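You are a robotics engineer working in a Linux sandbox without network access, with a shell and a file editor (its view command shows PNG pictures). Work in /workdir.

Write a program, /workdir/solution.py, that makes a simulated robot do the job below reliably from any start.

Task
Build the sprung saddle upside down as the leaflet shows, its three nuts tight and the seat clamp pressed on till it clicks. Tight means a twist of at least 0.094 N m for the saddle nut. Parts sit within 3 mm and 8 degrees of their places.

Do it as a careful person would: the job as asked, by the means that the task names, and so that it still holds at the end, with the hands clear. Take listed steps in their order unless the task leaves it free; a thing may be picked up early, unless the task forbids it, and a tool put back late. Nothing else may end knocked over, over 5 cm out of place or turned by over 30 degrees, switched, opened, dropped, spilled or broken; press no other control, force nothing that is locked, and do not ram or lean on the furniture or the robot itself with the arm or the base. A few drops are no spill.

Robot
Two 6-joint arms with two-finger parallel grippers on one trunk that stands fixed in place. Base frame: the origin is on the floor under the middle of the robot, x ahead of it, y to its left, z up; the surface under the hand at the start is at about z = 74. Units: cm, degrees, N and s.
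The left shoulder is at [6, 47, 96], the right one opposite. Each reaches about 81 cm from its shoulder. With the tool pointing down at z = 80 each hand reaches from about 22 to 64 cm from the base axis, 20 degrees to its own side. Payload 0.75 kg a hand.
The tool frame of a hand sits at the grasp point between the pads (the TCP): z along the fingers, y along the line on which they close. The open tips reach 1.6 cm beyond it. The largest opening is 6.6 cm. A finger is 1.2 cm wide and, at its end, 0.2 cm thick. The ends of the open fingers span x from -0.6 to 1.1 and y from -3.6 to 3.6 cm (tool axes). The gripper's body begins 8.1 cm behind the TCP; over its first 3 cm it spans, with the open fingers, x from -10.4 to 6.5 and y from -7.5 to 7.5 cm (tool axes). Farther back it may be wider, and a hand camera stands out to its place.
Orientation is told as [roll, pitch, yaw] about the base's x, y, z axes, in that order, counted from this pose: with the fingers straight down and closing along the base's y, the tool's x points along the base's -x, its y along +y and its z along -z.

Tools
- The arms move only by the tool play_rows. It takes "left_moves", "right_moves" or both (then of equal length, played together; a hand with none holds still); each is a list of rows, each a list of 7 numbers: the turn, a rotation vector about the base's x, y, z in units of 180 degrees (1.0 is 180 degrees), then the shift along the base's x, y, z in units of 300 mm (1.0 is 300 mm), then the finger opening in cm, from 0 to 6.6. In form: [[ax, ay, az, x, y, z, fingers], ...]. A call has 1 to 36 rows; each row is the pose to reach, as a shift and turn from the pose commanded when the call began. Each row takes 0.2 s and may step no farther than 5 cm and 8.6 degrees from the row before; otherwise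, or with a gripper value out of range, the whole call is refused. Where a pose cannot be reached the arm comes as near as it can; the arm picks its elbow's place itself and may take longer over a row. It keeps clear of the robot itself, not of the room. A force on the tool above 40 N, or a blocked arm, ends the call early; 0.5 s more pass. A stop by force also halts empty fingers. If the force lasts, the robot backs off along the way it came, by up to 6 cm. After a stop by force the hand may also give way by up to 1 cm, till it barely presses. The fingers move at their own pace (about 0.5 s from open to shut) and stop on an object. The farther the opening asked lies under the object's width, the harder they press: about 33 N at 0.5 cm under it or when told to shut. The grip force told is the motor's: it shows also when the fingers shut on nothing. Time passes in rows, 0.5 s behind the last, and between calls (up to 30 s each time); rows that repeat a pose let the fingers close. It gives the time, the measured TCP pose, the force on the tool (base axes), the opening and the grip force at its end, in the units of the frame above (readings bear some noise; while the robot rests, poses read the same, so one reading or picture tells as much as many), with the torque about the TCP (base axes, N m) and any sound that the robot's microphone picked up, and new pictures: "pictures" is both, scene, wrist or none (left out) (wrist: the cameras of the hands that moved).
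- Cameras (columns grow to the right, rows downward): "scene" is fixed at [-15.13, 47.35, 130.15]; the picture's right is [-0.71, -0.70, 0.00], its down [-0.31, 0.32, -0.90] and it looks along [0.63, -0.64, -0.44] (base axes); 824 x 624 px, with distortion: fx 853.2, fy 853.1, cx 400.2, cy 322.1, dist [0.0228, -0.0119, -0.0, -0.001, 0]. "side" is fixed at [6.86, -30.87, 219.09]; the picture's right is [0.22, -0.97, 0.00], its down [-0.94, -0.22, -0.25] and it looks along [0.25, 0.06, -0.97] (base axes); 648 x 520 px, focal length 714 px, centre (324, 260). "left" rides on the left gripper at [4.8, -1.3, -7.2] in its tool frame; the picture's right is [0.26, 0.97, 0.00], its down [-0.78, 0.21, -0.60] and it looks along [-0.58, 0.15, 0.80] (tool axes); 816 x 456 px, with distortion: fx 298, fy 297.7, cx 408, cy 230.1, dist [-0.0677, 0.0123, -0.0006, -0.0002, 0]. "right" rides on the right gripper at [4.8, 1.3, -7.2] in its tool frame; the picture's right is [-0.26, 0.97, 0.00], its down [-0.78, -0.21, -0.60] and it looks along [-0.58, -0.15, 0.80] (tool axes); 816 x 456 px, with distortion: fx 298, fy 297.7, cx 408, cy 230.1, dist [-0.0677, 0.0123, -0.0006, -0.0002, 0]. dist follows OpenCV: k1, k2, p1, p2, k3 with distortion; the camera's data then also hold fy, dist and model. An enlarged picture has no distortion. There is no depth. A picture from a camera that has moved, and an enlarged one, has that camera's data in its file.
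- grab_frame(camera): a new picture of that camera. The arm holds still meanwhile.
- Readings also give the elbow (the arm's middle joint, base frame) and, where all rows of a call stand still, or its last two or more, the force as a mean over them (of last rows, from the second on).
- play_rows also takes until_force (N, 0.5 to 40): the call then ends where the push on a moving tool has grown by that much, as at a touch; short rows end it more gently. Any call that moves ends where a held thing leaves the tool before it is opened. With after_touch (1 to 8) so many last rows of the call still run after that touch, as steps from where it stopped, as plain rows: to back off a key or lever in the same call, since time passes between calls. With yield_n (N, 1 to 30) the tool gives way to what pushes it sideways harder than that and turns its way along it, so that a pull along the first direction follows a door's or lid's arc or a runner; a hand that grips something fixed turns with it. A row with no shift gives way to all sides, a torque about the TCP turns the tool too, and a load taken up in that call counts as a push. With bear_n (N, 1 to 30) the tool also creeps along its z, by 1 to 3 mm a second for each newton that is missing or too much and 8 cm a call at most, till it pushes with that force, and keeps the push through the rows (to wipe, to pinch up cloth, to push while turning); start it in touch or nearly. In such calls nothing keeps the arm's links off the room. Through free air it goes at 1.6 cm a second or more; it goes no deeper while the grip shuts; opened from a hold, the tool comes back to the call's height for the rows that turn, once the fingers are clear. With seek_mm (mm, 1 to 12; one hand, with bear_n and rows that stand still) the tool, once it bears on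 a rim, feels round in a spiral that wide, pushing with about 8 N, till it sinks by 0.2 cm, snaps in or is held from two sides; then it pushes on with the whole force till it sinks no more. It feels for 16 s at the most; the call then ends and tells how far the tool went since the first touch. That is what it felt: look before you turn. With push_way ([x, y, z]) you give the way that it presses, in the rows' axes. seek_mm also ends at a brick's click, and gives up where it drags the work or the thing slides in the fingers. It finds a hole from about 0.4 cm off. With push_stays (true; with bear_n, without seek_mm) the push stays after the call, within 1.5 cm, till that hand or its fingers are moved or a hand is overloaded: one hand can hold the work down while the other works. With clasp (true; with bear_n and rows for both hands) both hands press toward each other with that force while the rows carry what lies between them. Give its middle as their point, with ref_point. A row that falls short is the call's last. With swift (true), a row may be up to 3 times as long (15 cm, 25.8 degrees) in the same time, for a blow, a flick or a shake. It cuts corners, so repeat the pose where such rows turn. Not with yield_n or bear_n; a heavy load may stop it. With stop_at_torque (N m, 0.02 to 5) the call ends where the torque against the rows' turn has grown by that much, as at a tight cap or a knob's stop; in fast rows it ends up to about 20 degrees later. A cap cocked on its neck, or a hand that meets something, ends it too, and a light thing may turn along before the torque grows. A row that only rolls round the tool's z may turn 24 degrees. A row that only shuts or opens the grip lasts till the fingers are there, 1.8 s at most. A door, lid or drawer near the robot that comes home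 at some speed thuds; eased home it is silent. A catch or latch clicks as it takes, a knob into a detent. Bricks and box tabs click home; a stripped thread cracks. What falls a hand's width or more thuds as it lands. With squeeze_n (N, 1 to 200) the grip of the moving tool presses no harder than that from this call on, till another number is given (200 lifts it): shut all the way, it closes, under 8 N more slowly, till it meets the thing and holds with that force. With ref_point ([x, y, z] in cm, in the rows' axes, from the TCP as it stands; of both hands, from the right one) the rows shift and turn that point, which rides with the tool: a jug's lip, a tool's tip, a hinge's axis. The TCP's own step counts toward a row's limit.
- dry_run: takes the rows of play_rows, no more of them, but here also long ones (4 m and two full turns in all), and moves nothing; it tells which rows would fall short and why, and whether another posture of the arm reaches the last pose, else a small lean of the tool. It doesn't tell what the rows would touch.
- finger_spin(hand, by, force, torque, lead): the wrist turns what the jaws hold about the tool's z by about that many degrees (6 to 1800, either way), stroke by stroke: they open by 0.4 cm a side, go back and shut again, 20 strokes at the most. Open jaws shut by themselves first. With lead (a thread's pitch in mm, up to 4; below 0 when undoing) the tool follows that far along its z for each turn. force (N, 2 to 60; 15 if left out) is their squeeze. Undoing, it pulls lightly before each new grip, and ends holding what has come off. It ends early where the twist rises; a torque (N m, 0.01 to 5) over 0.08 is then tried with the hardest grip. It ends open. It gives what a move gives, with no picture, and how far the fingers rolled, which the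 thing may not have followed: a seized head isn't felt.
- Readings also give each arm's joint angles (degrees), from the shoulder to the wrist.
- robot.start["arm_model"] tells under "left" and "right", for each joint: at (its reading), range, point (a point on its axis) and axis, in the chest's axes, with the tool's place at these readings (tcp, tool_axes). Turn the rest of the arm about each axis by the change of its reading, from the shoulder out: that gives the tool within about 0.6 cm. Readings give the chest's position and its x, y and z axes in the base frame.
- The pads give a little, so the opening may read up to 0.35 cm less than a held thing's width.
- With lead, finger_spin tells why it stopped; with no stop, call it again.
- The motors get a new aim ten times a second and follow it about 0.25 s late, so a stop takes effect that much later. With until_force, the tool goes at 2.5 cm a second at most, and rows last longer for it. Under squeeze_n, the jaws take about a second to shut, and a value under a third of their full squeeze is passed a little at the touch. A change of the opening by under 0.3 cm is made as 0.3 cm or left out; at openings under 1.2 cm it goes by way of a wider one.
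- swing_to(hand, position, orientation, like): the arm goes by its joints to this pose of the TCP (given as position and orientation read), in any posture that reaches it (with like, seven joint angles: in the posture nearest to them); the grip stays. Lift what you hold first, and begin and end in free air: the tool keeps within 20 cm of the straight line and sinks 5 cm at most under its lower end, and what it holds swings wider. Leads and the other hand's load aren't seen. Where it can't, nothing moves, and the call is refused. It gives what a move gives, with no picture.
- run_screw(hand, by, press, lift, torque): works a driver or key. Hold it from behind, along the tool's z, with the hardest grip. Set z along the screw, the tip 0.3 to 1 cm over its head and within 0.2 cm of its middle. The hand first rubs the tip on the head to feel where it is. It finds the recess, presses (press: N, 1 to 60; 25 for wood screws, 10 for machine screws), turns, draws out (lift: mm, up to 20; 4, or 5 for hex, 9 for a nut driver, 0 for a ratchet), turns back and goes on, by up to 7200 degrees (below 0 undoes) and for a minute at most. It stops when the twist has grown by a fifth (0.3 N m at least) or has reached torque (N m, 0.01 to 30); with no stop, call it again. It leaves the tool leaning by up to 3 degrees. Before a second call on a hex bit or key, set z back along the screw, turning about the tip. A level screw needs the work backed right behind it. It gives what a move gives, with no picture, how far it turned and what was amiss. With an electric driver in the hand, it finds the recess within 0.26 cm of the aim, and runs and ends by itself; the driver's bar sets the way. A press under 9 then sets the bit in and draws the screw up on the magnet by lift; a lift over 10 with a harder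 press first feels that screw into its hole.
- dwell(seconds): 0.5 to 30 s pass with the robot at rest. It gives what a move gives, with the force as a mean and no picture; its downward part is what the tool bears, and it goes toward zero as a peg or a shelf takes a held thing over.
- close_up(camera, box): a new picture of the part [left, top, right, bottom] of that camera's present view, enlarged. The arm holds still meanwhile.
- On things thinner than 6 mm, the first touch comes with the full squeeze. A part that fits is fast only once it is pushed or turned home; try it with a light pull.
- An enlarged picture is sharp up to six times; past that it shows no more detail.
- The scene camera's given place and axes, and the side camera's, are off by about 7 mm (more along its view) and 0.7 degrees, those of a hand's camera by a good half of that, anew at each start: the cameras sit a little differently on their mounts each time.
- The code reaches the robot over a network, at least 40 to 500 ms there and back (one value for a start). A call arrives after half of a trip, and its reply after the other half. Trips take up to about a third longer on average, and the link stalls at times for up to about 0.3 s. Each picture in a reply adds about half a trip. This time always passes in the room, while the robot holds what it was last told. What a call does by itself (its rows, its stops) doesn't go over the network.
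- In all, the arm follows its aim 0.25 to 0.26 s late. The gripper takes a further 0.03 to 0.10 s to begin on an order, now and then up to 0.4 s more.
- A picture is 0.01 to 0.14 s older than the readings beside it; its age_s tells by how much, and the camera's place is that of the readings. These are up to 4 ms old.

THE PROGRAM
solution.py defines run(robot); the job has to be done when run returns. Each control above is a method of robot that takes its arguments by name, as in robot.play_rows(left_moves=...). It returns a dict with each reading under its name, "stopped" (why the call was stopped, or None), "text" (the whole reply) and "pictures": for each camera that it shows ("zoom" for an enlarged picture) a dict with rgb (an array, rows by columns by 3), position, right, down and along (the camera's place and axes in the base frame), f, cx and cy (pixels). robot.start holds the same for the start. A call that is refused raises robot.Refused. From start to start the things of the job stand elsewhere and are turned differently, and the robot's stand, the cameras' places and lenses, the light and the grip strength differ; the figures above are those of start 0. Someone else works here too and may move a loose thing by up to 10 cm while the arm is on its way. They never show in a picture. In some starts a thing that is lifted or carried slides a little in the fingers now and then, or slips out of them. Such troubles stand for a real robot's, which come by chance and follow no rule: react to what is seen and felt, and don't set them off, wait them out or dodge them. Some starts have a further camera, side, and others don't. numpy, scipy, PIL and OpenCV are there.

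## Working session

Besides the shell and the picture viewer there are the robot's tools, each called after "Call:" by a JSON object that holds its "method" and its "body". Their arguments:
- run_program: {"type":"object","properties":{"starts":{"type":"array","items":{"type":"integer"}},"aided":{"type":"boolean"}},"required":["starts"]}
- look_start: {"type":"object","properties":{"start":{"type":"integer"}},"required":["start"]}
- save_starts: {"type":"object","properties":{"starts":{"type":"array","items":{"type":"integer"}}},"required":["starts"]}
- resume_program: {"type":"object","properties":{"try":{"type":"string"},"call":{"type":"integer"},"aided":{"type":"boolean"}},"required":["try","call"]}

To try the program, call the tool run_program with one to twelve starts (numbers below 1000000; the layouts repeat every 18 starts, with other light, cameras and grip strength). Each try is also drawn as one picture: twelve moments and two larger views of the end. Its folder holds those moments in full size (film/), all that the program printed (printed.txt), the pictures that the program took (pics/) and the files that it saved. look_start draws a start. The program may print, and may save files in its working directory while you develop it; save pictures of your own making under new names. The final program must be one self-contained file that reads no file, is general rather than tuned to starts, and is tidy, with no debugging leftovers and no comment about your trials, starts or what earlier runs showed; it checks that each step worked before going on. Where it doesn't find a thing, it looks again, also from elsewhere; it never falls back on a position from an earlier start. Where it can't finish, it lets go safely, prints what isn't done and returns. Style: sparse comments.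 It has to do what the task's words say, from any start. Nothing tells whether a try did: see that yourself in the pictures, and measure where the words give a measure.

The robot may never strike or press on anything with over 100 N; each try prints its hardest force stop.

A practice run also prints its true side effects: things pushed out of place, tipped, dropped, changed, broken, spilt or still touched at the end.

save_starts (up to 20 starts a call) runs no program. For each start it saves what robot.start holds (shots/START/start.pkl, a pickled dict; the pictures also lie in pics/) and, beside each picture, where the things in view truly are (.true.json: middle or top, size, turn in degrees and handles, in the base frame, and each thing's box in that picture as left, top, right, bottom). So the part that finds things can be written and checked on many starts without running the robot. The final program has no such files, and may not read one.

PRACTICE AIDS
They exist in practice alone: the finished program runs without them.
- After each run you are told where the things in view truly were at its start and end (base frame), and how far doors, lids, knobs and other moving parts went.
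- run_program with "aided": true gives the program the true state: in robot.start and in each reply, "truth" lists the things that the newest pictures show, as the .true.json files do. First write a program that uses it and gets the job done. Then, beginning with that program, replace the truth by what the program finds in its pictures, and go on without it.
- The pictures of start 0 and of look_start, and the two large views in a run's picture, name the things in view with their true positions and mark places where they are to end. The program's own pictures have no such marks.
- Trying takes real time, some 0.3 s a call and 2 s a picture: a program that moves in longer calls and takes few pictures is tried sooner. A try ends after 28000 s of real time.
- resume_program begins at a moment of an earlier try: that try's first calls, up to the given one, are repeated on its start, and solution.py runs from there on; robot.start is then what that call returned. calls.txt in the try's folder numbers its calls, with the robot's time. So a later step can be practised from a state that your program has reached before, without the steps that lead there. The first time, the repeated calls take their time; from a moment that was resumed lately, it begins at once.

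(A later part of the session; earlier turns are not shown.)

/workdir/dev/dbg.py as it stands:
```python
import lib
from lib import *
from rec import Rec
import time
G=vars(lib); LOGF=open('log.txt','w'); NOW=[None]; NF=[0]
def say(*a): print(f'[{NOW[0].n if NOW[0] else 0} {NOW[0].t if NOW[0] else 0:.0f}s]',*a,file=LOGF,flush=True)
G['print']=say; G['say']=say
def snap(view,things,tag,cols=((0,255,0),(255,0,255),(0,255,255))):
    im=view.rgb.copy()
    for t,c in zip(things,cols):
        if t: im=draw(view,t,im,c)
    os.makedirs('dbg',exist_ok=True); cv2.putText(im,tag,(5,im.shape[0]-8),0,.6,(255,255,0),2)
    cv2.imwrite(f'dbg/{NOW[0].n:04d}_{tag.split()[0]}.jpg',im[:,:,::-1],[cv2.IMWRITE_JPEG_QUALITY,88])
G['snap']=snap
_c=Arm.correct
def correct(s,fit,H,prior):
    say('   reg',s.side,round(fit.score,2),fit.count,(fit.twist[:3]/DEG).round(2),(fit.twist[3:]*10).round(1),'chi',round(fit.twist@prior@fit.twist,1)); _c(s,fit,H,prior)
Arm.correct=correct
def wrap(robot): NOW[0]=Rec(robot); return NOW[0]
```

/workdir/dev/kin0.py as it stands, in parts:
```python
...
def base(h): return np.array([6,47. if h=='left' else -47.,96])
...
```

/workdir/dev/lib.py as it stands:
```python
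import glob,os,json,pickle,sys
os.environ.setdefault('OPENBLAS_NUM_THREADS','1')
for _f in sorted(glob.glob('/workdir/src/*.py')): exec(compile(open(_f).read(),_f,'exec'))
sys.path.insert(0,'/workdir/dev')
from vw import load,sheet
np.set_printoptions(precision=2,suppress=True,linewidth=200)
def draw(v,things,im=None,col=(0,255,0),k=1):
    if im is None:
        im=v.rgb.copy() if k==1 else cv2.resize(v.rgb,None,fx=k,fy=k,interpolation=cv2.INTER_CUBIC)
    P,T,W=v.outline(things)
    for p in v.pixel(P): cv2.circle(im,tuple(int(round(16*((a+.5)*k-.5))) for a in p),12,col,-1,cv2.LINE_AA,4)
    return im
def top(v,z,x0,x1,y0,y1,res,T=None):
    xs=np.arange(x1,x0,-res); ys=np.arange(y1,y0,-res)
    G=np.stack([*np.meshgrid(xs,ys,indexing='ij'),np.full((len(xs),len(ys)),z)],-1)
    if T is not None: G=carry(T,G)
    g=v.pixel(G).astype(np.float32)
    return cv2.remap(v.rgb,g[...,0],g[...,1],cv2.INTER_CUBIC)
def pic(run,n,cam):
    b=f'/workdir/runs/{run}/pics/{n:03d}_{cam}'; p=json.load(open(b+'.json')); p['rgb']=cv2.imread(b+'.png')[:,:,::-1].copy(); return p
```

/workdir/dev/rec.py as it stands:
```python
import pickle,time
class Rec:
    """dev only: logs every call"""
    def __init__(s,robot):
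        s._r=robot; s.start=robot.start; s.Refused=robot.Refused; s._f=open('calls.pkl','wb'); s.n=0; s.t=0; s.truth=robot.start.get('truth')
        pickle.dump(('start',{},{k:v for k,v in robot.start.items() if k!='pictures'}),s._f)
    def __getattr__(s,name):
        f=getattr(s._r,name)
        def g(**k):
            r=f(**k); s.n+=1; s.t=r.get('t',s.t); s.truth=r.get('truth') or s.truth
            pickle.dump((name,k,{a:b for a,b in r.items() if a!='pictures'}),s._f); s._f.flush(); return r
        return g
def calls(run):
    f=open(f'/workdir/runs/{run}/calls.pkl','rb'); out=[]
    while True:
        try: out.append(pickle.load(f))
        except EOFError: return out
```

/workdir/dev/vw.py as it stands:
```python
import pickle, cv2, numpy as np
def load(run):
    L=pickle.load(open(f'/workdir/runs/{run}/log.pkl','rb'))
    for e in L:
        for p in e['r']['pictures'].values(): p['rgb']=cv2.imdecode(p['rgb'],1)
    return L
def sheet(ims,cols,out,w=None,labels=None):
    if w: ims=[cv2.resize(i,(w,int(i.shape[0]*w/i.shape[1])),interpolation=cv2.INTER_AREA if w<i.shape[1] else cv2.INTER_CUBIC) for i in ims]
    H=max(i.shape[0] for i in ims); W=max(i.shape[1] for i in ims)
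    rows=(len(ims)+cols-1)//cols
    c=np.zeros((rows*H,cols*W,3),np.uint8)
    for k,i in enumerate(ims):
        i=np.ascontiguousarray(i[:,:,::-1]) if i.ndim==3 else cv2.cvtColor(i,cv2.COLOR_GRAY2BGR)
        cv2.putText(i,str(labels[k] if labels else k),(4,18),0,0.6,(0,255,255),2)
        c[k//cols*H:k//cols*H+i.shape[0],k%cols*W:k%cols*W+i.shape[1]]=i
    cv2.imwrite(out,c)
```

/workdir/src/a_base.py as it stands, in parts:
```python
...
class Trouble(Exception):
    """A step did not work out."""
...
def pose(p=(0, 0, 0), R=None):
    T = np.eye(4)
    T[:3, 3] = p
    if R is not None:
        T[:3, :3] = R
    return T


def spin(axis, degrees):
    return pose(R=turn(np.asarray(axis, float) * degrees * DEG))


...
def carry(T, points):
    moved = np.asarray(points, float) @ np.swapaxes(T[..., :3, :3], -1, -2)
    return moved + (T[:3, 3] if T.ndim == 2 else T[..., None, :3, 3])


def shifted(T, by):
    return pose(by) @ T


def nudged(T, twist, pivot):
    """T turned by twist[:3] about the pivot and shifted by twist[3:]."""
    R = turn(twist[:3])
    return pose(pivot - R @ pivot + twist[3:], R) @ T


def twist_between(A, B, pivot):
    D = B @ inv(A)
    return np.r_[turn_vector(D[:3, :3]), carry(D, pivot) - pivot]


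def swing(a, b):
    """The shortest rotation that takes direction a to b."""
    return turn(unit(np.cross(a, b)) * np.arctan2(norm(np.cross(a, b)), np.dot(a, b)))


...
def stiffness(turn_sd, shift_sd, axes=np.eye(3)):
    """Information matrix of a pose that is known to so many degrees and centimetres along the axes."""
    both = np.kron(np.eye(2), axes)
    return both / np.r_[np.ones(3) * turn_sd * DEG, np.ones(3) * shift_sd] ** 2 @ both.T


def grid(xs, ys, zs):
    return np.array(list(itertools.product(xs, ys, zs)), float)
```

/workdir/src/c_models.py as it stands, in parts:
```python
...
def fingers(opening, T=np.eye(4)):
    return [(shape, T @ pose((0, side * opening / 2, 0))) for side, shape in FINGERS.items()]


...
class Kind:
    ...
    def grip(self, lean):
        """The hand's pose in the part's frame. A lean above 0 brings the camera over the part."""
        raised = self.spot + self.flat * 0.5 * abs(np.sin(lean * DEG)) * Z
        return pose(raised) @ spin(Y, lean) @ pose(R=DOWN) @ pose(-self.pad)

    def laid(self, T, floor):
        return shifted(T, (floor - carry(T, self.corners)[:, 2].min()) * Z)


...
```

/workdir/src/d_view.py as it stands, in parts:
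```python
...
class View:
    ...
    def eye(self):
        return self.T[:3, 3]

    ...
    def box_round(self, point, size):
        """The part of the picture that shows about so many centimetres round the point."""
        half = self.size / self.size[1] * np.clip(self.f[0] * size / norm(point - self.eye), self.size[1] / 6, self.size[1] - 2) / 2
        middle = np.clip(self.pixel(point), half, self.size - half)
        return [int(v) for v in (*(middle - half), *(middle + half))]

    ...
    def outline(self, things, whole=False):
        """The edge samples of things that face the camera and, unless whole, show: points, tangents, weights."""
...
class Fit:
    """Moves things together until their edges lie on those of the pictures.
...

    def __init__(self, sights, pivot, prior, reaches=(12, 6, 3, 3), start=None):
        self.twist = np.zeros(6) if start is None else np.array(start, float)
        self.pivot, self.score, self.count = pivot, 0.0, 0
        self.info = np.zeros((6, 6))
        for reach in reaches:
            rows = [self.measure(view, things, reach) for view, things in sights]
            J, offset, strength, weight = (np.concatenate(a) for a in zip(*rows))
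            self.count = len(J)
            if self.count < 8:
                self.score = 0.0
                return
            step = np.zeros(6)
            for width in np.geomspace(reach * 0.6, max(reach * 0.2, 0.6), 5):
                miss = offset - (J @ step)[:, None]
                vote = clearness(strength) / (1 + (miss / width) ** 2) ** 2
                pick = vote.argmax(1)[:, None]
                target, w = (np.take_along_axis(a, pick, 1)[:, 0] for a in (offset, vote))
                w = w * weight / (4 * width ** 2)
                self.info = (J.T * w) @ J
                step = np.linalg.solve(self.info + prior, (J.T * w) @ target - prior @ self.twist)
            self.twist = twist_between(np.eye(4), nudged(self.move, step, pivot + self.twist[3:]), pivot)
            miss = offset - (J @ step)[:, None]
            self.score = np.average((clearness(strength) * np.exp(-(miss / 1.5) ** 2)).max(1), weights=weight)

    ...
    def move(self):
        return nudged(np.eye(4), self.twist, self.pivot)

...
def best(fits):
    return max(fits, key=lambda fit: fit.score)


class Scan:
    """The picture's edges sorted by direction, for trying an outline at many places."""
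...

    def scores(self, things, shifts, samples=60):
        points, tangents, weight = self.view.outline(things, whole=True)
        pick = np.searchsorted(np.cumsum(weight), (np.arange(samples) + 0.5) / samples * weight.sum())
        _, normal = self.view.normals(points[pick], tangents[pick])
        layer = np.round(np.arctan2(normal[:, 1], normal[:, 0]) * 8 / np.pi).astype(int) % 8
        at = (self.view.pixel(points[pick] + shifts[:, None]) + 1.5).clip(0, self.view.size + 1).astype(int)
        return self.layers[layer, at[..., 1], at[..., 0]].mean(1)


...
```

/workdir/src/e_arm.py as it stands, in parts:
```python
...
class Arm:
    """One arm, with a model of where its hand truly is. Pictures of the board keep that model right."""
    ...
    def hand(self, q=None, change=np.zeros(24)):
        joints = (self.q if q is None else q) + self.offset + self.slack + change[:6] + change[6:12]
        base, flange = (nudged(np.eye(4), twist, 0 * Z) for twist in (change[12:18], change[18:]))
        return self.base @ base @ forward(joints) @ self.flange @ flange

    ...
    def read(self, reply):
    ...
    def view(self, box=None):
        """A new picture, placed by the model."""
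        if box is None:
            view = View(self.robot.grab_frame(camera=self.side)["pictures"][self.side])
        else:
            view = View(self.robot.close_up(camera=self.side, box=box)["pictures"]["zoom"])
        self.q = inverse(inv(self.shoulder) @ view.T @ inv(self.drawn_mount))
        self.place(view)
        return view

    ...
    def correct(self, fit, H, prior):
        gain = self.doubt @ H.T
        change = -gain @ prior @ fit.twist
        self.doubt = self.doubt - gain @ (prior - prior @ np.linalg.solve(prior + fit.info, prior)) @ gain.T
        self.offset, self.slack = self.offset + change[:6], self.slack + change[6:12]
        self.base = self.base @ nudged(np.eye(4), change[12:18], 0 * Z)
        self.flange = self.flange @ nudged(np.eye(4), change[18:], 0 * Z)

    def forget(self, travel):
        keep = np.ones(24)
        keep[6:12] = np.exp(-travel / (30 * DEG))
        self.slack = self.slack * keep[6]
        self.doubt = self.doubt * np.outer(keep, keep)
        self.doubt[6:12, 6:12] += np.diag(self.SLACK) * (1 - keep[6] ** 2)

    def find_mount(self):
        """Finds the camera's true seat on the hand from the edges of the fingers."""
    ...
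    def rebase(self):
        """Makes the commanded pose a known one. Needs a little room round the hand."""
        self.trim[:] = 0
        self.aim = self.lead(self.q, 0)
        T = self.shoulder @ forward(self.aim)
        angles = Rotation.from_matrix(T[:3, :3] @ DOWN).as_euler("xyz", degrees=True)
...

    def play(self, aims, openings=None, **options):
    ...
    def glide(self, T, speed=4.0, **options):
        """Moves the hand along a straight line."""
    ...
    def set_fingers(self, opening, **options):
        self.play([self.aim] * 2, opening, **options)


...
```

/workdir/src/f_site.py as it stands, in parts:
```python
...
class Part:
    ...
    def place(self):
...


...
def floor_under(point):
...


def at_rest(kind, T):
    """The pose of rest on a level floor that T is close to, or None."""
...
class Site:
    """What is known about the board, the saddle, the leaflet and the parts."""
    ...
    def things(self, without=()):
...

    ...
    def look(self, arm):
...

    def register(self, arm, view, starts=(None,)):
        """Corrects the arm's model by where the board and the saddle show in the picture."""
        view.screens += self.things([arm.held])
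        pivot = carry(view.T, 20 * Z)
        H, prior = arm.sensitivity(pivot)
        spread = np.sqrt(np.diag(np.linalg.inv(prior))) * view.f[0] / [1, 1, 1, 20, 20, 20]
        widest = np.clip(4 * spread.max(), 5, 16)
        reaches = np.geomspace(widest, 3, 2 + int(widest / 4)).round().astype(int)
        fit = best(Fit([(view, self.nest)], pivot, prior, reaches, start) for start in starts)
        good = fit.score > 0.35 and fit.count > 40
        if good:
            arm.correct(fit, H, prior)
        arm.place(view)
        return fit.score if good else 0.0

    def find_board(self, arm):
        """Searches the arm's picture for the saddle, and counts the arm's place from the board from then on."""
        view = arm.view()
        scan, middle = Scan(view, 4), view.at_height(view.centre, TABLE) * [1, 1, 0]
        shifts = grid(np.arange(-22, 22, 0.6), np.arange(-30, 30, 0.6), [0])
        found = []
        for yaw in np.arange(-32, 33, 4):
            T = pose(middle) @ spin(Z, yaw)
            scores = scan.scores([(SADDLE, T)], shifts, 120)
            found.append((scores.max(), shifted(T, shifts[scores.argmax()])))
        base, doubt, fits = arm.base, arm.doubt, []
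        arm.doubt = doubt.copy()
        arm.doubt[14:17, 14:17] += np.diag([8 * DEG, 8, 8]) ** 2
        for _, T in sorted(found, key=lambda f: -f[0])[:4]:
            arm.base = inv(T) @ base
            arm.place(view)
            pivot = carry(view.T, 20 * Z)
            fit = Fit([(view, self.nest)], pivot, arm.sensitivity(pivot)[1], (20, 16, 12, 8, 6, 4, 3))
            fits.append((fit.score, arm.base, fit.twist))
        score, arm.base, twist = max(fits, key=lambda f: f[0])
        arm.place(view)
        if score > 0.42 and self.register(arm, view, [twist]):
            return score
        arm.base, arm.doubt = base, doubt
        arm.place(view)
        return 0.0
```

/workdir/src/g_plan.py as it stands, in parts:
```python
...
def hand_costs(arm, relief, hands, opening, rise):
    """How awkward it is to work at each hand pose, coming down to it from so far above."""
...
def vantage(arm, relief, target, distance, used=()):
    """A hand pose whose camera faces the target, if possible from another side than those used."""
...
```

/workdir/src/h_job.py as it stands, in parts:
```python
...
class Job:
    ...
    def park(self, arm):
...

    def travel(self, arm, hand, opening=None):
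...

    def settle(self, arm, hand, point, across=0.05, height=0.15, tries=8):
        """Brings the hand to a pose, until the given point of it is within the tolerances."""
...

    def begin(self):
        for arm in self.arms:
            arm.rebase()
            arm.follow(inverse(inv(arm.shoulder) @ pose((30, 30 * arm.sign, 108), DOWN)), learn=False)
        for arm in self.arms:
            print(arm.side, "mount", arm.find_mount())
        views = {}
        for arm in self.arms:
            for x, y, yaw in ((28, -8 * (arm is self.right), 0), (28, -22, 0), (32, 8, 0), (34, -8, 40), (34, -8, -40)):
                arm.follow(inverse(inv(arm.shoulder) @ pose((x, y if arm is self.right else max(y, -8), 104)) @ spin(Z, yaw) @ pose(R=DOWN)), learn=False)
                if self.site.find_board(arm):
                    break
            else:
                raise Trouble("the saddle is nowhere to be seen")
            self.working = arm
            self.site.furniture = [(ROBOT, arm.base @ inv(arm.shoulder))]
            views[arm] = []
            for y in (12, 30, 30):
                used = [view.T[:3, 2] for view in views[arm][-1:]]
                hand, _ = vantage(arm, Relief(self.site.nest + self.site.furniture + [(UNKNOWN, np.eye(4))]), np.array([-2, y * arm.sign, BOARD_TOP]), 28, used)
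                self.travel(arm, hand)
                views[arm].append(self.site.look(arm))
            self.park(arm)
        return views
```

```bash
cd /workdir; ls runs/010_start3/pics | head -30 | tr '\n' ' '; python - <<'EOF'
s=open('/workdir/src/e_arm.py').read()
a=s.index("        gain = self.doubt @ H.T\n"); b=s.index("    def forget")
s=s[:a]+'''        gain, hand = self.doubt @ H.T, inv(fit.move) @ self.hand()
        self.doubt = self.doubt - gain @ (prior - prior @ np.linalg.solve(prior + fit.info, prior)) @ gain.T
        for _ in range(3):
            change = gain @ prior @ twist_between(self.hand(), hand, fit.pivot)
            self.offset, self.slack = self.offset + change[:6], self.slack + change[6:12]
            self.base = self.base @ nudged(np.eye(4), change[12:18], 0 * Z)
            self.flange = self.flange @ nudged(np.eye(4), change[18:], 0 * Z)

'''+s[b:]
open('/workdir/src/e_arm.py','w').write(s)
EOF
cat > dev/replay.py <<'EOF'
from lib import *
from rec import calls
def getpic(f):
    p=json.load(open(f[:-4]+'.json')); p['rgb']=cv2.imread(f)[:,:,::-1].copy(); return p
def history(run):
    """calls with their pictures"""
    C=calls(run); F=sorted(f for f in glob.glob(f'/workdir/runs/{run}/pics/*.png') if not os.path.basename(f).startswith('000')); k=0; out=[]
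    for name,kw,r in C:
        f=None
        if name in('grab_frame','close_up'): f=F[k]; k+=1
        out.append((name,kw,r,f))
    return out
class Fake:
    def __init__(s,run): s.H=history(run); s.start=s.H[0][2]; s.i=0
    def reply(s):
        name,kw,r,f=s.H[s.i]; return dict(r,pictures={kw['camera'] if name=='grab_frame' else 'zoom':getpic(f)})
    def grab_frame(s,camera): return s.reply()
    def close_up(s,camera,box): return s.reply()
EOF
cat > dev/r1.py <<'EOF'
from replay import *
_c=Arm.correct
def correct(s,fit,H,prior):
    print('   reg',s.side,round(fit.score,2),fit.count,(fit.twist[:3]/DEG).round(2),(fit.twist[3:]*10).round(1),'chi',round(fit.twist@prior@fit.twist,1)); _c(s,fit,H,prior)
Arm.correct=correct
for run in sys.argv[1:]:
    R=Fake(run); site=Site(); print(run)
    for side in('left','right'):
        A=Arm(R,side); idx=[i for i,h in enumerate(R.H) if h[0]=='grab_frame' and h[1]['camera']==side]; it=iter(idx)
        def nxt(*a):
            R.i=next(it); q=A.q; A.read(R.H[R.i-1][2]); A.forget(norm(A.q-q))
        A.set_fingers=nxt; A.find_mount()
        while True:
            nxt()
            if site.find_board(A): break
        for k in range(3): nxt(); v=site.look(A)
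        print(A.offset/DEG,inv(A.base@inv(A.shoulder))[:3,3])
EOF
python dev/r1.py 010_start3 010_start16 010_start5
```

```text
000_left.json 000_left.png 000_right.json 000_right.png 000_scene.json 000_scene.png 000_side.json 000_side.png 007_left.json 007_left.png 009_left.json 009_left.png 011_right.json 011_right.png 014_right.json 014_right.png 016_left.json 016_left.png 019_left.json 019_left.png 022_left.json 022_left.png 024_left.json 024_left.png 028_right.json 028_right.png 031_right.json 031_right.png 033_right.json 033_right.png 010_start3
   reg left 0.71 1171 [ 2.44 -3.89  4.63] [-23.  -29.7  -1.3] chi 3.3
   reg left 0.73 1047 [ 0.25 -0.76  0.19] [-0.8  2.9 -0.1] chi 1.2
   reg left 0.6 1016 [ 0.41 -0.15 -0.04] [3.  2.3 0.4] chi 1.7
   reg left 0.69 299 [-0.03  0.01  0.02] [-0.2  0.1 -0. ] chi 0.1
[-0.02 -0.   -0.51 -4.93  0.53  0.77] [43.1  -8.12 -0.05]
   reg right 0.71 1446 [-0.27 -0.37  1.31] [-2.4 -3.   0.3] chi 0.0
   reg right 0.66 954 [-0.11  0.08  0.15] [-3.2 -1.2 -0.3] chi 0.7
   reg right 0.76 269 [-0.14 -0.02  0.05] [0.  1.1 0.1] chi 0.6
   reg right 0.72 561 [-0.01 -0.02  0.01] [ 0.1 -0.3  0.2] chi 0.2
[-0.    0.33 -0.16  0.75 -0.01  1.2 ] [44.06 -6.89 -0.22]
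010_start16
   reg left 0.73 1022 [-0.89  1.7   4.98] [-4.4 -5.2  2.6] chi 1.2
   reg left 0.74 1130 [-0.13 -0.24 -0.11] [-0.6  0.6 -0.8] chi 0.9
   reg left 0.7 551 [ 0.07  0.01 -0.  ] [-1.6 -1.   0.4] chi 1.2
   reg left 0.67 923 [-0.   -0.04  0.06] [ 0.2  1.1 -0.1] chi 3.1
[-0.05  0.2  -0.12  1.79 -0.06  0.83] [ 39.83 -22.12   0.3 ]
   reg right 0.6 1267 [-2.15  1.07 -1.65] [ 7.   8.2 -1.4] chi 0.6
[ 0.01 -0.04 -0.06  0.28 -2.25 -0.39] [ 41.   -21.58   0.06]
010_start5
   reg left 0.69 1204 [ 0.72 -1.05 -0.47] [-6.7 -0.7  2.1] chi 0.2
   reg left 0.74 1135 [ 0.41 -0.53 -0.22] [-0.1 -1.  -0.3] chi 1.0
   reg left 0.69 565 [ 0.13  0.04 -0.09] [-0.5 -1.   0.1] chi 1.1
   reg left 0.66 841 [ 0.01 -0.05  0.02] [-0.1  0.3 -0.3] chi 0.4
[ 0.01  0.1   0.33 -1.97 -0.46 -0.64] [ 43.27 -22.71  -0.1 ]
   reg right 0.69 1391 [ 2.96  1.78 -3.61] [ 24.9 -13.9  -3.7] chi 1.2
   reg right 0.73 847 [ 0.59  0.44 -0.07] [-8.9 -1.7 -0.8] chi 0.7
   reg right 0.7 255 [-0.15  0.07  0.1 ] [-0.7  0.5 -0.4] chi 0.8
   reg right 0.76 366 [0.12 0.02 0.04] [-0.1  0.2  0.4] chi 1.2
[ 0.05  0.19 -0.18 -2.83  1.57  1.24] [ 44.17 -22.6   -0.01]
```

```bash
cd /workdir; python - <<'EOF'
s=open('src/f_site.py').read()
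s=s.replace('''        fit = best(Fit([(view, self.nest)], pivot, prior, reaches, start) for start in starts)
''','''        fit = Fit([(view, self.nest)], pivot, prior, reaches, start)
        if fit.score < 0.55 and fit.count > 40 and spread.max() > 1.5:
            steps = np.linspace(-1, 1, 25) * min(0.3 * spread.max(), 4)
            shifts = grid(steps, steps, [0])
            start = np.r_[0 * Z, shifts[Scan(view, 3).scores(self.nest, shifts, 200, whole=False).argmax()]]
            fit = best([fit, Fit([(view, self.nest)], pivot, prior, reaches, start)])
''').replace("starts=(None,)","start=None").replace("view, [twist])","view, twist)")
s+='''
    def refit(self, part, views, turn_sd=(3, 3, 10), shift_sd=(0.6, 0.6, 0.15), reaches=(12, 7, 4, 3)):
        """Fits a part that lies about where it is believed to, and tells how well that went."""
        screens = [view.screens for view in views]
        for view in views:
            view.screens = view.screens + self.things([part]) + self.nest[1:] * (not part.fitted)
        fit = Fit([(view, [part.thing]) for view in views], part.place, stiffness(turn_sd, shift_sd), reaches)
        for view, kept in zip(views, screens):
            view.screens = kept
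        return fit
'''
s=s.replace('''        view.screens += self.things([arm.held])
        pivot''','''        view.screens = view.screens + self.things([arm.held])
        pivot''').replace('''        good = fit.score > 0.35 and fit.count > 40
''','''        good = fit.score > 0.4 and fit.count > 40
''')
open('src/f_site.py','w').write(s)
s=open('src/d_view.py').read()
s=s.replace('''samples=60):
        points, tangents, weight = self.view.outline(things, whole=True)
''','''samples=60, whole=True):
        points, tangents, weight = self.view.outline(things, whole)
''')
open('src/d_view.py','w').write(s)
s=open('src/g_plan.py').read()
s+='''

LEANS = np.array([0, 12, 25, 35, 45, 65, 90, -12, -25, -35, -45, -65])
ANY_WAY = np.array([spin(Z, yaw) for yaw in range(0, 360, 15)])


class Stand:
    """A pose for a part, with the cost of working there for each arm and lean of the grip."""

    def __init__(self, arms, relief, kind, T, turns, rise=3.5, lean_sd=30):
        self.T, self.turns, self.rise = T, turns, rise
        self.hands = T @ turns @ np.array([kind.grip(lean) for lean in LEANS])[:, None]
        self.costs = np.array([hand_costs(arm, relief, self.hands, kind.gap, rise) for arm in arms])
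        self.cost = self.costs.min(-1) + ((90 - np.degrees(np.arcsin(-self.hands[..., 2, 2].min(-1).clip(-1, 1)))) / lean_sd) ** 2


def relay_stands(arms, relief, kind, avoid):
    """Free, level places where a part can be put down to be taken anew."""
    spots = grid(np.arange(-12, 13, 2), np.arange(-26, 29, 2), [BOARD_TOP])
    free = relief.height(spots, kind.radius + 1.2) < BOARD_TOP + 0.05
    spots = spots[free & np.array([all(norm(p[:2] - a[:2]) > 1.5 for a in avoid) for p in spots])]
    chosen = []
    for weights in ((1, 1), (1, 0.1), (0.1, 1)):
        far = sum(w * np.maximum(norm((spots - arm.base[:3, 3])[:, :2], axis=1) - 45, 0) ** 2 for w, arm in zip(weights, arms))
        far = far + 150 * (relief.height(spots, kind.radius + 3.0) > BOARD_TOP + 1.6) + 0.01 * (spots[:, 1] - 10) ** 2
        chosen += [k for k in np.argsort(far) if all(norm(spots[k] - spots[j]) > 5 for j in chosen)][:1]
        chosen += [k for k in np.argsort(far) if all(norm(spots[k] - spots[j]) > 5 for j in chosen)][:1]
    stands = []
    for spot in spots[chosen]:
        for rest in kind.rests[:2]:
            upright = kind.round and rest[2, 2] > 0.9
            for yaw in [0] if upright else range(0, 60 if kind is NUT else 180 if kind.round else 360, 30):
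                stands.append(Stand(arms, relief, kind, kind.laid(pose(spot) @ spin(Z, yaw) @ rest, BOARD_TOP), kind.turns))
    return stands


def first_leg(source, goal, relays):
    """The arm, the lean and the stand to which the cheapest chain of moves first takes the part."""
    stands = [goal] + relays
    costs = np.array([stand.cost for stand in stands])
    to_go = np.r_[0, np.full(len(relays), np.inf)]
    for _ in range(3):
        onward = (costs + to_go[:, None, None]).min(0)
        to_go[1:] = (costs[1:] + onward).min((1, 2)) + 4
    total = source.cost + costs + to_go[:, None, None]
    k, arm, lean = np.unravel_index(total.argmin(), total.shape)
    return total.min(), arm, lean, stands[k]
'''
open('src/g_plan.py','w').write(s)
s=open('src/h_job.py').read()
a=s.index("    def begin(self):")
s=s[:a]+'''    def begin(self):
        for arm in self.arms:
            arm.rebase()
        self.park(self.left)
        views = []
        for arm in (self.right, self.left):
            self.find_board(arm)
            for y in (30, 30):
                self.visit(arm, np.array([-2, y * arm.sign, BOARD_TOP]), 28, views[-1:])
                views.append(self.site.look(arm))
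        return views

    def find_board(self, arm):
        known = self.site.furniture
        if known:
            arm.base = self.right.base @ inv(self.right.shoulder) @ arm.shoulder
        for x, y, yaw in ((28, -14, 0), (26, -28, 0), (30, 2, 0), (34, -10, 40), (34, -10, -40)):
            if known:
                self.visit(arm, np.array([-2, 2 + yaw / 8, PLATE]), x + 2)
            else:
                self.travel(arm, pose((x, y, 104)) @ spin(Z, yaw) @ pose(R=DOWN))
            if arm.mount is arm.drawn_mount:
                arm.find_mount()
            if self.site.find_board(arm):
                self.site.furniture = [(ROBOT, arm.base @ inv(arm.shoulder)), (UNKNOWN, np.eye(4))]
                return
        raise Trouble("the saddle is nowhere to be seen")

    def visit(self, arm, target, distance, unlike=()):
        hand, _ = vantage(arm, self.site.relief(arm.held), target, distance, [view.T[:3, 2] for view in unlike])
        if hand is not None:
            self.travel(arm, hand, None if arm.held else WIDE)

    # -- taking and putting

    def close_look(self, arm, point, size):
        """A whole picture, which corrects the arm's model, and an enlarged one of the point."""
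        whole = self.site.look(arm)
        return whole, arm.view(whole.box_round(point, size))

    def sight(self, arm, part):
        """Measures a loose part from close by."""
        whole, close = self.close_look(arm, part.place, 2 * part.kind.radius + 2.5)
        part.T = self.site.refit(part, [whole]).move @ part.T
        rest = at_rest(part.kind, part.T)
        part.T = part.T if rest is None else rest
        fit = self.site.refit(part, [close], (2, 2, 5) if rest is None else (0.3, 0.3, 5), (0.2, 0.2, 0.1), (10, 6, 4, 3))
        part.T = fit.move @ part.T
        print("sight", part.kind.name, round(fit.score, 2), part.place, rest is not None)
        snap(close, [[part.thing]], f"sight {fit.score:.2f}")
        return fit.score

    def feel_grip(self, arm):
        """Measures how the held part sits between the fingers."""
        part, kind = arm.held, arm.held.kind
        part.T = arm.hand() @ arm.grip
        whole, close = self.close_look(arm, part.place, 2 * kind.radius + 1.5)
        hand, was = arm.hand(), arm.grip
        for view, reaches in ((whole, (8, 5, 3)), (close, (10, 6, 4, 3))):
            view.screens = fingers(arm.opening, hand)
            fit = Fit([(view, [(kind.shape, hand @ arm.grip)])], carry(hand, kind.pad), stiffness((2, 6, 2), (0.15, 0.04, 0.15), hand[:3, :3]), reaches)
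            arm.grip = inv(hand) @ fit.move @ hand @ arm.grip
        part.T = hand @ arm.grip
        print("grip", kind.name, round(fit.score, 2), twist_between(was, arm.grip, kind.pad) * [57, 57, 57, 10, 10, 10], arm.opening)
        snap(close, [[part.thing], self.site.nest, fingers(arm.opening, hand)], f"grip {fit.score:.2f}")
        return fit.score

    def pick(self, arm, part, hand, lean):
        kind = part.kind
        self.travel(arm, shifted(hand, 3.5 * Z), kind.gap)
        if self.sight(arm, part) < 0.25:
            raise Trouble(f"the {kind.name} is not where it was")
        hands = part.T @ kind.turns @ kind.grip(lean)
        hand = hands[norm(hands[:, :3, :3] - hand[:3, :3], axis=(1, 2)).argmin()]
        self.settle(arm, shifted(hand, 1.2 * Z), kind.pad, 0.2, 0.4)
        ok = self.settle(arm, hand, kind.pad)
        print("at", ok, (carry(arm.hand(), kind.pad) - carry(hand, kind.pad)) * 10)
        before = arm.hand()
        arm.set_fingers(0.0, squeeze_n=15)
        arm.play([arm.aim] * 3)
        print("shut", arm.opening, arm.reply[arm.side + "_finger_force"], (carry(arm.hand(), kind.pad) - carry(before, kind.pad)) * 10)
        arm.held, arm.grip = part, inv(arm.hand()) @ part.T
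        arm.glide(shifted(arm.hand(), 3 * Z))
        self.feel_grip(arm)

    def hand_for(self, arm, stand):
        """The best hand pose that brings the held part to the stand."""
        kind = arm.held.kind
        hands = stand.T @ stand.turns @ inv(arm.grip)
        if kind.round:
            hands = np.array([self.squared(hand, arm.grip, stand.T) for hand in hands])
        return hands[hand_costs(arm, self.site.relief(arm.held), hands, kind.gap, stand.rise).argmin()]

    def squared(self, hand, grip, T):
        """The pose next to the hand's that puts the axis of a round part on that of T."""
        part = hand @ grip
        R = swing(part[:3, 2], T[:3, 2] * np.sign(part[:3, 2] @ T[:3, 2]))
        return pose(T[:3, 3], R @ part[:3, :3]) @ inv(grip)

    def aligned(self, arm, hand, T):
        if arm.held.kind.round or arm.held.kind is NUT:
            return self.squared(hand, arm.grip, T)
        hands = T @ arm.held.kind.turns @ inv(arm.grip)
        return hands[norm(hands[:, :3, :3] - hand[:3, :3], axis=(1, 2)).argmin()]

    def let_go(self, arm, rise):
        part = arm.held
        part.T = arm.hand() @ arm.grip
        arm.set_fingers(part.kind.gap)
        arm.held = None
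        arm.glide(shifted(arm.hand(), rise * Z))

    def set_down(self, arm, stand):
        part, hand = arm.held, self.hand_for(arm, stand)
        self.travel(arm, shifted(hand, 2.5 * Z))
        self.feel_grip(arm)
        hand = self.aligned(arm, hand, stand.T)
        self.settle(arm, shifted(hand, 0.8 * Z), arm.grip[:3, 3], 0.4, 0.4)
        self.settle(arm, hand, arm.grip[:3, 3], 0.3, 0.1)
        self.let_go(arm, 3.5)
        part.T = part.kind.laid(pose(part.place, part.T[:3, :3]), floor_under(part.place))
        self.sight(arm, part)

    def thread(self, arm, stand, stud):
        """Slips the held part over a stud and takes it down to its seat."""
        part, hand = arm.held, self.hand_for(arm, stand)
        drop = stud[2] - carry(stand.T, [0, 0, 0 if part.kind is FRAME else part.kind.corners[:, 2].min()])[2]
        mouth = carry(inv(stand.T), stud - drop * Z)
        self.travel(arm, shifted(hand, (drop + 2) * Z))
        self.feel_grip(arm)
        for height, across in ((0.5, 0.1), (0.35, 0.03)):
            hand = self.aligned(arm, hand, stand.T)
            point = carry(inv(hand) @ stand.T, mouth)
            ok = self.settle(arm, shifted(hand, (drop + height) * Z), point, across, 0.15, 12)
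            print("above", ok, (carry(arm.hand(), point) - stud) * 10)
            self.feel_grip(arm)
            print("   seen", (carry(arm.hand(), carry(inv(self.aligned(arm, hand, stand.T)) @ stand.T, mouth)) - stud) * 10)
        for depth in [d for d in (0.7, 1.6, 3, 5) if d < drop - 0.5] + [drop - 0.15]:
            arm.glide(shifted(hand, (drop - depth) * Z), 2.5, learn=False)
            print("in", depth, (carry(arm.hand(), point) - stud + depth * Z) * 10, arm.reply[arm.side + "_ft_force"])
        self.feel_grip(arm)
        self.let_go(arm, min(drop + 1, 4))
        part.T, part.fitted = stand.T, True
        whole, close = self.close_look(arm, part.place, 2 * part.kind.radius + 3)
        fit = self.site.refit(part, [close], (3, 3, 3), (0.1, 0.1, 0.3))
        print("seat", round(fit.score, 2), fit.twist * [57, 57, 57, 10, 10, 10])
        snap(close, [[(part.kind.shape, fit.move @ part.T)]], f"seat {fit.score:.2f}")

    def fetch(self, part, T, turns, rise, lean_sd=30):
        """Takes the part up with a grip that suits the pose T, by way of other places if need be."""
        for _ in range(4):
            relief = self.site.relief(part)
            source = Stand(self.arms, relief, part.kind, part.T, part.kind.turns)
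            goal = Stand(self.arms, relief, part.kind, T, turns, rise, lean_sd)
            cost, k, lean, stand = first_leg(source, goal, [])
            if cost > source.cost.min() + goal.cost.min() + 6 or cost == np.inf:
                cost, k, lean, stand = first_leg(source, goal, relay_stands(self.arms, relief, part.kind, [part.place]))
            if cost == np.inf:
                raise Trouble(f"no way to bring the {part.kind.name}")
            arm = self.arms[k]
            print("PLAN", part.kind.name, part.place, arm.side, LEANS[lean], round(cost, 1), "goal" if stand is goal else stand.T[:3, 3])
            self.pick(arm, part, source.hands[lean, source.costs[k, lean].argmin()], LEANS[lean])
            if stand is goal:
                return arm, goal
            self.set_down(arm, stand)
        raise Trouble(f"the {part.kind.name} could not be brought")
'''
open('src/h_job.py','w').write(s)
EOF
cat > dev/aid.py <<'EOF'
from lib import *
KINDS={'spring cushion':CUSHION,'coil spring':SPRING,'nose spacer':SPACER,'saddle washer':WASHER,'saddle nut':NUT,'rail frame':FRAME,'seat clamp':CLAMP}
def truth(n):
    S={}
    for f in glob.glob(f'/workdir/shots/{n%18}/pics/*.true.json'):
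        for t in json.load(open(f))['things']: S[tuple(t['centre'])]=t
    return list(S.values())
def layout(start):
    p=np.array(start['left_position']+start['right_position'])
    return int(np.argmin([norm(p-np.array(s['left_position']+s['right_position'])) for s in (pickle.load(open(f'/workdir/shots/{n}/start.pkl','rb')) for n in range(18))]))
def true_parts(n):
    S=truth(n); B=np.array([t for t in S if t['name']=='saddle board'][0]['centre'])*[1,1,0]; out=[]; leaf=None
    for t in S:
        c=np.array(t['centre'])-B; k=KINDS.get(t['name'])
        if t['name']=='saddle leaflet': leaf=pose(c*[1,1,0])@spin(Z,t['yaw']+90)
        if not k: continue
        if k is FRAME: Ts=[pose(c)@spin(Z,t['yaw']+90)@spin(Y,t['tilt']*np.cos(a))@spin(X,t['tilt']*np.sin(a))@pose((8,0,.9)) for a in(0,.4,-.4)]
        elif k is CLAMP: Ts=[pose(c)@spin(Z,t['yaw']+a)@spin(Y,t['tilt']) for a in(90,-90)]
        elif k is NUT: Ts=[pose(c)]
        else: Ts=[pose(c)@spin(Z,t['yaw']+a)@spin(Y,t['tilt']) for a in((0,90,180,270) if t['tilt'] else (0,))]
        out.append((k,Ts))
    return out,leaf,B
def aided(site,views,n):
    P,leaf,B=true_parts(n)
    for k,Ts in P:
        fits=[(site.refit(Part(k,T),views,(3,3,3),(.1,.1,.1),(5,3)),T) for T in Ts]; f,T=max(fits,key=lambda f:f[0].score)
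        site.parts.append(Part(k,f.move@T if k is FRAME else T))
    site.furniture=site.furniture[:1]+[(LEAFLET,leaf if leaf is not None else pose((28,5,0)))]
EOF
cat > solution.py <<'EOF'
import sys,traceback; sys.path.insert(0,'/workdir/dev')
from dbg import *
from aid import *
def run(robot):
    n=layout(robot.start); robot=wrap(robot); job=Job(robot); views=job.begin(); aided(job.site,views,n); site=job.site
    try:
        for kind,stud,z in((CUSHION,'right',78.9),(CUSHION,'left',78.9),(SPRING,'right',81.8),(SPRING,'left',81.8),(SPACER,'nose',80.0)):
            part=min((p for p in site.parts if p.kind is kind and not p.fitted),key=lambda p:p.place[1]); S=STUDS[stud]
            arm,stand=job.fetch(part,pose((*S[:2],z)),ANY_WAY if not kind.round else kind.turns,S[2]-z+kind.corners[:,2].max()+1)
            job.thread(arm,stand,S)
    except Exception: say(traceback.format_exc())
    say('cpu',time.process_time())
EOF
python dev/r1.py 010_start16 | tail -6; python - <<'EOF'
import sys; sys.path.insert(0,'/workdir/dev')
from aid import *
import time
for n in (0,1,3,11):
    r=pickle.load(open(f'/workdir/shots/{n}/start.pkl','rb'))
    class R: start=r
    job=Job(R); P,leaf,B=true_parts(n); site=job.site
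    for a in job.arms: a.base=pose(-B)@a.shoulder
    site.parts=[Part(k,Ts[0]) for k,Ts in P]; site.furniture=[(ROBOT,pose(-B)),(LEAFLET,leaf if leaf is not None else pose((28,5,0)))]
    for kind,stud,z in((CUSHION,'right',78.9),(CUSHION,'left',78.9),(SPRING,'right',81.8),(SPRING,'left',81.8),(SPACER,'nose',80.0)):
        t=time.time(); part=min((p for p in site.parts if p.kind is kind and not p.fitted),key=lambda p:p.place[1]); S=STUDS[stud]; relief=site.relief(part)
        src=Stand(job.arms,relief,kind,part.T,kind.turns); goal=Stand(job.arms,relief,kind,pose((*S[:2],z)),kind.turns,S[2]-z+kind.corners[:,2].max()+1)
        d=first_leg(src,goal,[]); c,k,l,st=first_leg(src,goal,relay_stands(job.arms,relief,kind,[part.place]))
        print(n,kind.name,stud,part.place,'direct',round(d[0],1),d[1],LEANS[d[2]],'| best',round(c,1),k,LEANS[l],'goal' if st is goal else st.T[:3,2:].T.ravel(),round(time.time()-t,1))
        part.T=goal.T; part.fitted=True
EOF
```

```text
[-0.05  0.2  -0.12  1.79 -0.06  0.83] [ 39.83 -22.12   0.3 ]
   reg right 0.6 1267 [-2.15  1.07 -1.65] [ 7.   8.2 -1.4] chi 0.6
   reg right 0.72 823 [ 1.3   0.82 -0.45] [-13.7   0.7  -0. ] chi 1.9
   reg right 0.65 608 [ 0.1  -0.14 -0.14] [ 0.4 -1.7 -0.3] chi 1.4
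   reg right 0.69 340 [-0.12 -0.13 -0.01] [ 0.1 -1.2  1.6] chi 3.1
[ 0.04  0.19  0.02  0.36 -2.72  2.38] [ 40.26 -21.97  -0.17]
0 cushion right [ 1.6 21.8 75.3] direct 2.7 1 -12 | best 2.7 1 -12 goal 0.2
0 cushion left [12.3 39.6 74.4] direct inf 0 0 | best 7.8 0 -12 [ 0.   0.   1.  -6.  20.  75.3] 0.2
0 spring right [ 9.1 19.8 77.4] direct 3.4 1 -25 | best 3.4 1 -25 goal 0.4
0 spring left [-6.6 34.9 76.5] direct 5.5 1 -35 | best 5.5 1 -35 goal 0.4
0 spacer nose [-14.9  23.1  76.4] direct 0.9 1 0 | best 0.9 1 0 goal 0.3
1 cushion right [-2.9 16.7 75.3] direct 1.6 1 -12 | best 1.6 1 -12 goal 0.2
1 cushion left [-12.5  39.2  74.4] direct 6.2 0 35 | best 6.2 0 35 goal 0.2
1 spring right [ 7.1 17.6 77.4] direct 3.1 1 -12 | best 3.1 1 -12 goal 0.4
1 spring left [20.7 29.3 75.7] direct 12.5 0 45 | best 12.5 0 45 goal 0.4
1 spacer nose [ -2.  -11.9  76.4] direct 0.4 1 0 | best 0.4 1 0 goal 0.4
3 cushion right [ 5.9 18.5 75.3] direct inf 0 0 | best 7.3 0 -12 [  0.    0.    1.  -12.   10.   75.3] 0.2
3 cushion left [-4.8 39.3 74.4] direct 4.0 0 -25 | best 4.0 0 -25 goal 0.2
3 spring right [11.6 15.9 77.4] direct inf 0 0 | best 9.0 0 -25 [  0.    0.    1.  -12.   12.   77.4] 0.4
3 spring left [10.8 40.3 76.5] direct 4.1 0 -25 | best 4.1 0 -25 goal 0.4
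3 spacer nose [-17.   26.1  75. ] direct inf 0 0 | best inf 0 0 goal 0.3
11 cushion right [ 2.7 15.9 75.3] direct 6.0 1 -35 | best 6.0 1 -35 goal 0.2
11 cushion left [ 3.5 28.5 75.3] direct 11.1 0 -45 | best 9.3 0 -12 [  0.    0.    1.  -12.   12.   75.3] 0.2
11 spring right [10.2 22.2 77.4] direct inf 0 0 | best 9.3 0 -25 [  0.    0.    1.  -12.   12.   77.4] 0.4
11 spring left [ 8.7 34.9 76.5] direct 9.5 0 -45 | best 9.5 0 -45 goal 0.4
11 spacer nose [-17.1  -4.8  75. ] direct inf 0 0 | best 15.0 1 90 [-0.5   0.87  0.   -4.   -8.   75.89] 0.3
```

Call:
{"method": "run_program", "body": {"starts": [0,1,3]}}

```text
start 0: the program ran to its end; ended at 412 s after 259 calls; force stops 0; side effects: none; picture: runs/011_start0/film.png
truly, at the start (base frame, cm): spring cushion middle [56.8, 17.6, 74.4], turned 20.0 degrees; coil spring middle [37.9, 12.9, 76.5], turned 81.0 degrees; saddle washer middle [41.0, 7.0, 75.8], turned -90.0 degrees; spring cushion middle [46.1, -0.2, 75.3], turned 178.0 degrees; coil spring middle [53.6, -2.2, 77.4], turned -112.0 degrees; saddle washer middle [41.0, 1.5, 75.8], turned -90.0 degrees; nose spacer middle [29.6, 1.1, 76.4], turned 64.0 degrees; rail frame middle [43.1, -55.3, 75.2], turned -15.0 degrees; saddle nut middle [34.0, 7.0, 76.0], turned -90.0 degrees; saddle nut middle [34.0, 1.5, 76.0], turned -90.0 degrees; saddle nut middle [34.0, -4.0, 76.0], turned -90.0 degrees; seat clamp middle [38.4, -37.5, 76.3], turned 100.0 degrees; saddle top middle [44.1, -21.0, 80.5], turned -90.0 degrees; saddle board middle [44.5, -22.0, 76.4], turned -90.0 degrees
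truly, at the end (base frame, cm): spring cushion middle [51.6, -15.3, 78.9], turned -31.0 degrees; coil spring middle [51.6, -15.3, 81.8], turned 74.0 degrees; saddle washer middle [41.0, 7.0, 75.8], turned -90.0 degrees; spring cushion middle [51.6, -26.9, 78.9], turned -180.0 degrees; coil spring middle [51.6, -26.9, 81.8], turned -89.0 degrees; saddle washer middle [41.0, 1.5, 75.8], turned -90.0 degrees; nose spacer middle [35.6, -21.1, 80.0], turned -30.0 degrees; rail frame middle [43.1, -55.3, 75.2], turned -15.0 degrees; saddle nut middle [34.0, 7.0, 76.0], turned -90.0 degrees; saddle nut middle [34.0, 1.5, 76.0], turned -90.0 degrees; saddle nut middle [34.0, -4.0, 76.0], turned -90.0 degrees; seat clamp middle [38.5, -37.7, 76.4], turned 100.0 degrees; saddle board middle [44.5, -22.0, 76.4], turned -90.0 degrees; saddle top middle [44.0, -21.1, 80.5], turned -90.0 degrees; saddle leaflet middle [75.2, -13.7, 87.3], turned -82.0 degrees

start 1: the program ran to its end; ended at 295 s after 207 calls; force stops 0; side effects: none; picture: runs/011_start1/film.png
truly, at the start (base frame, cm): spring cushion middle [27.0, 22.2, 74.4], turned -61.0 degrees; coil spring middle [60.2, 12.3, 75.7], turned 89.0 degrees; saddle washer middle [36.0, 12.0, 75.8], turned -90.0 degrees; spring cushion middle [36.6, -0.3, 75.3], turned -68.0 degrees; coil spring middle [46.6, 0.6, 77.4], turned 21.0 degrees; saddle washer middle [36.0, 6.5, 75.8], turned -90.0 degrees; nose spacer middle [37.5, -28.9, 76.4], turned 139.0 degrees; rail frame middle [39.5, -46.4, 75.3], turned 128.0 degrees; saddle nut middle [29.0, 12.0, 76.0], turned -90.0 degrees; saddle nut middle [29.0, 6.5, 76.0], turned -90.0 degrees; saddle nut middle [29.0, 1.0, 76.0], turned -90.0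 degrees; seat clamp middle [29.5, -29.5, 76.6], turned -90.0 degrees; saddle top middle [39.1, -16.0, 80.5], turned -90.0 degrees; saddle board middle [39.5, -17.0, 76.4], turned -90.0 degrees; saddle leaflet middle [68.8, -13.9, 87.3], turned -92.0 degrees
truly, at the end (base frame, cm): spring cushion middle [46.6, -10.0, 78.9], turned 136.0 degrees; coil spring middle [46.7, -10.0, 81.8], turned 162.0 degrees; saddle washer middle [36.0, 12.0, 75.8], turned -90.0 degrees; spring cushion middle [46.7, -21.6, 78.9], turned -105.0 degrees; coil spring middle [46.8, -21.6, 81.8], turned -15.0 degrees; saddle washer middle [36.0, 6.5, 75.8], turned -90.0 degrees; nose spacer middle [30.7, -16.0, 80.0], turned 180.0 degrees; rail frame middle [39.5, -46.4, 75.3], turned 128.0 degrees; saddle nut middle [29.0, 12.0, 76.0], turned -90.0 degrees; saddle nut middle [29.0, 6.5, 76.0], turned -90.0 degrees; saddle nut middle [29.0, 1.0, 76.0], turned -90.0 degrees; seat clamp middle [29.5, -29.5, 76.6], turned -90.0 degrees; saddle board middle [39.5, -17.0, 76.4], turned -90.0 degrees; saddle top middle [39.1, -15.9, 80.5], turned -89.0 degrees; saddle leaflet middle [68.8, -13.9, 87.3], turned -92.0 degrees

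start 3: the program ran to its end; ended at 92 s after 55 calls; force stops 0; side effects: none; picture: runs/011_start3/film.png
truly, at the start (base frame, cm): spring cushion middle [39.7, 32.3, 74.4], turned 131.0 degrees; coil spring middle [55.3, 33.3, 76.5], turned -68.0 degrees; saddle washer middle [41.0, 22.0, 75.8], turned -90.0 degrees; spring cushion middle [50.4, 11.5, 75.3], turned 103.0 degrees; coil spring middle [56.1, 8.9, 77.4], turned 86.0 degrees; saddle washer middle [41.0, 16.5, 75.8], turned -90.0 degrees; nose spacer middle [27.5, 19.1, 75.0], turned -90.0 degrees; rail frame middle [41.2, -35.9, 75.4], turned -118.0 degrees; saddle nut middle [34.0, 22.0, 76.0], turned -90.0 degrees; saddle nut middle [34.0, 16.5, 76.0], turned -90.0 degrees; saddle nut middle [34.0, 11.0, 76.0], turned -90.0 degrees; seat clamp middle [32.1, -20.6, 76.3], turned 29.0 degrees; saddle top middle [44.1, -6.0, 80.5], turned -90.0 degrees; saddle board middle [44.5, -7.0, 76.4], turned -90.0 degrees; saddle leaflet middle [74.3, 0.4, 87.3], turned -98.0 degrees
truly, at the end (base frame, cm): spring cushion middle [39.7, 32.3, 74.4], turned 131.0 degrees; coil spring middle [55.3, 33.3, 76.5], turned -68.0 degrees; saddle washer middle [41.0, 22.0, 75.8], turned -90.0 degrees; spring cushion middle [49.4, -9.1, 78.9], turned 55.0 degrees; coil spring middle [56.1, 8.9, 77.4], turned 86.0 degrees; saddle washer middle [41.0, 16.5, 75.8], turned -90.0 degrees; nose spacer middle [27.5, 19.1, 75.0], turned -90.0 degrees; rail frame middle [41.2, -35.9, 75.4], turned -118.0 degrees; saddle nut middle [34.0, 22.0, 76.0], turned -90.0 degrees; saddle nut middle [34.0, 16.5, 76.0], turned -90.0 degrees; saddle nut middle [34.0, 11.0, 76.0], turned -90.0 degrees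; seat clamp middle [32.3, -20.5, 76.4], turned 29.0 degrees; saddle top middle [44.1, -6.0, 80.5], turned -90.0 degrees; saddle board middle [44.5, -7.0, 76.4], turned -90.0 degrees; saddle leaflet middle [74.3, 0.4, 87.3], turned -98.0 degrees
```

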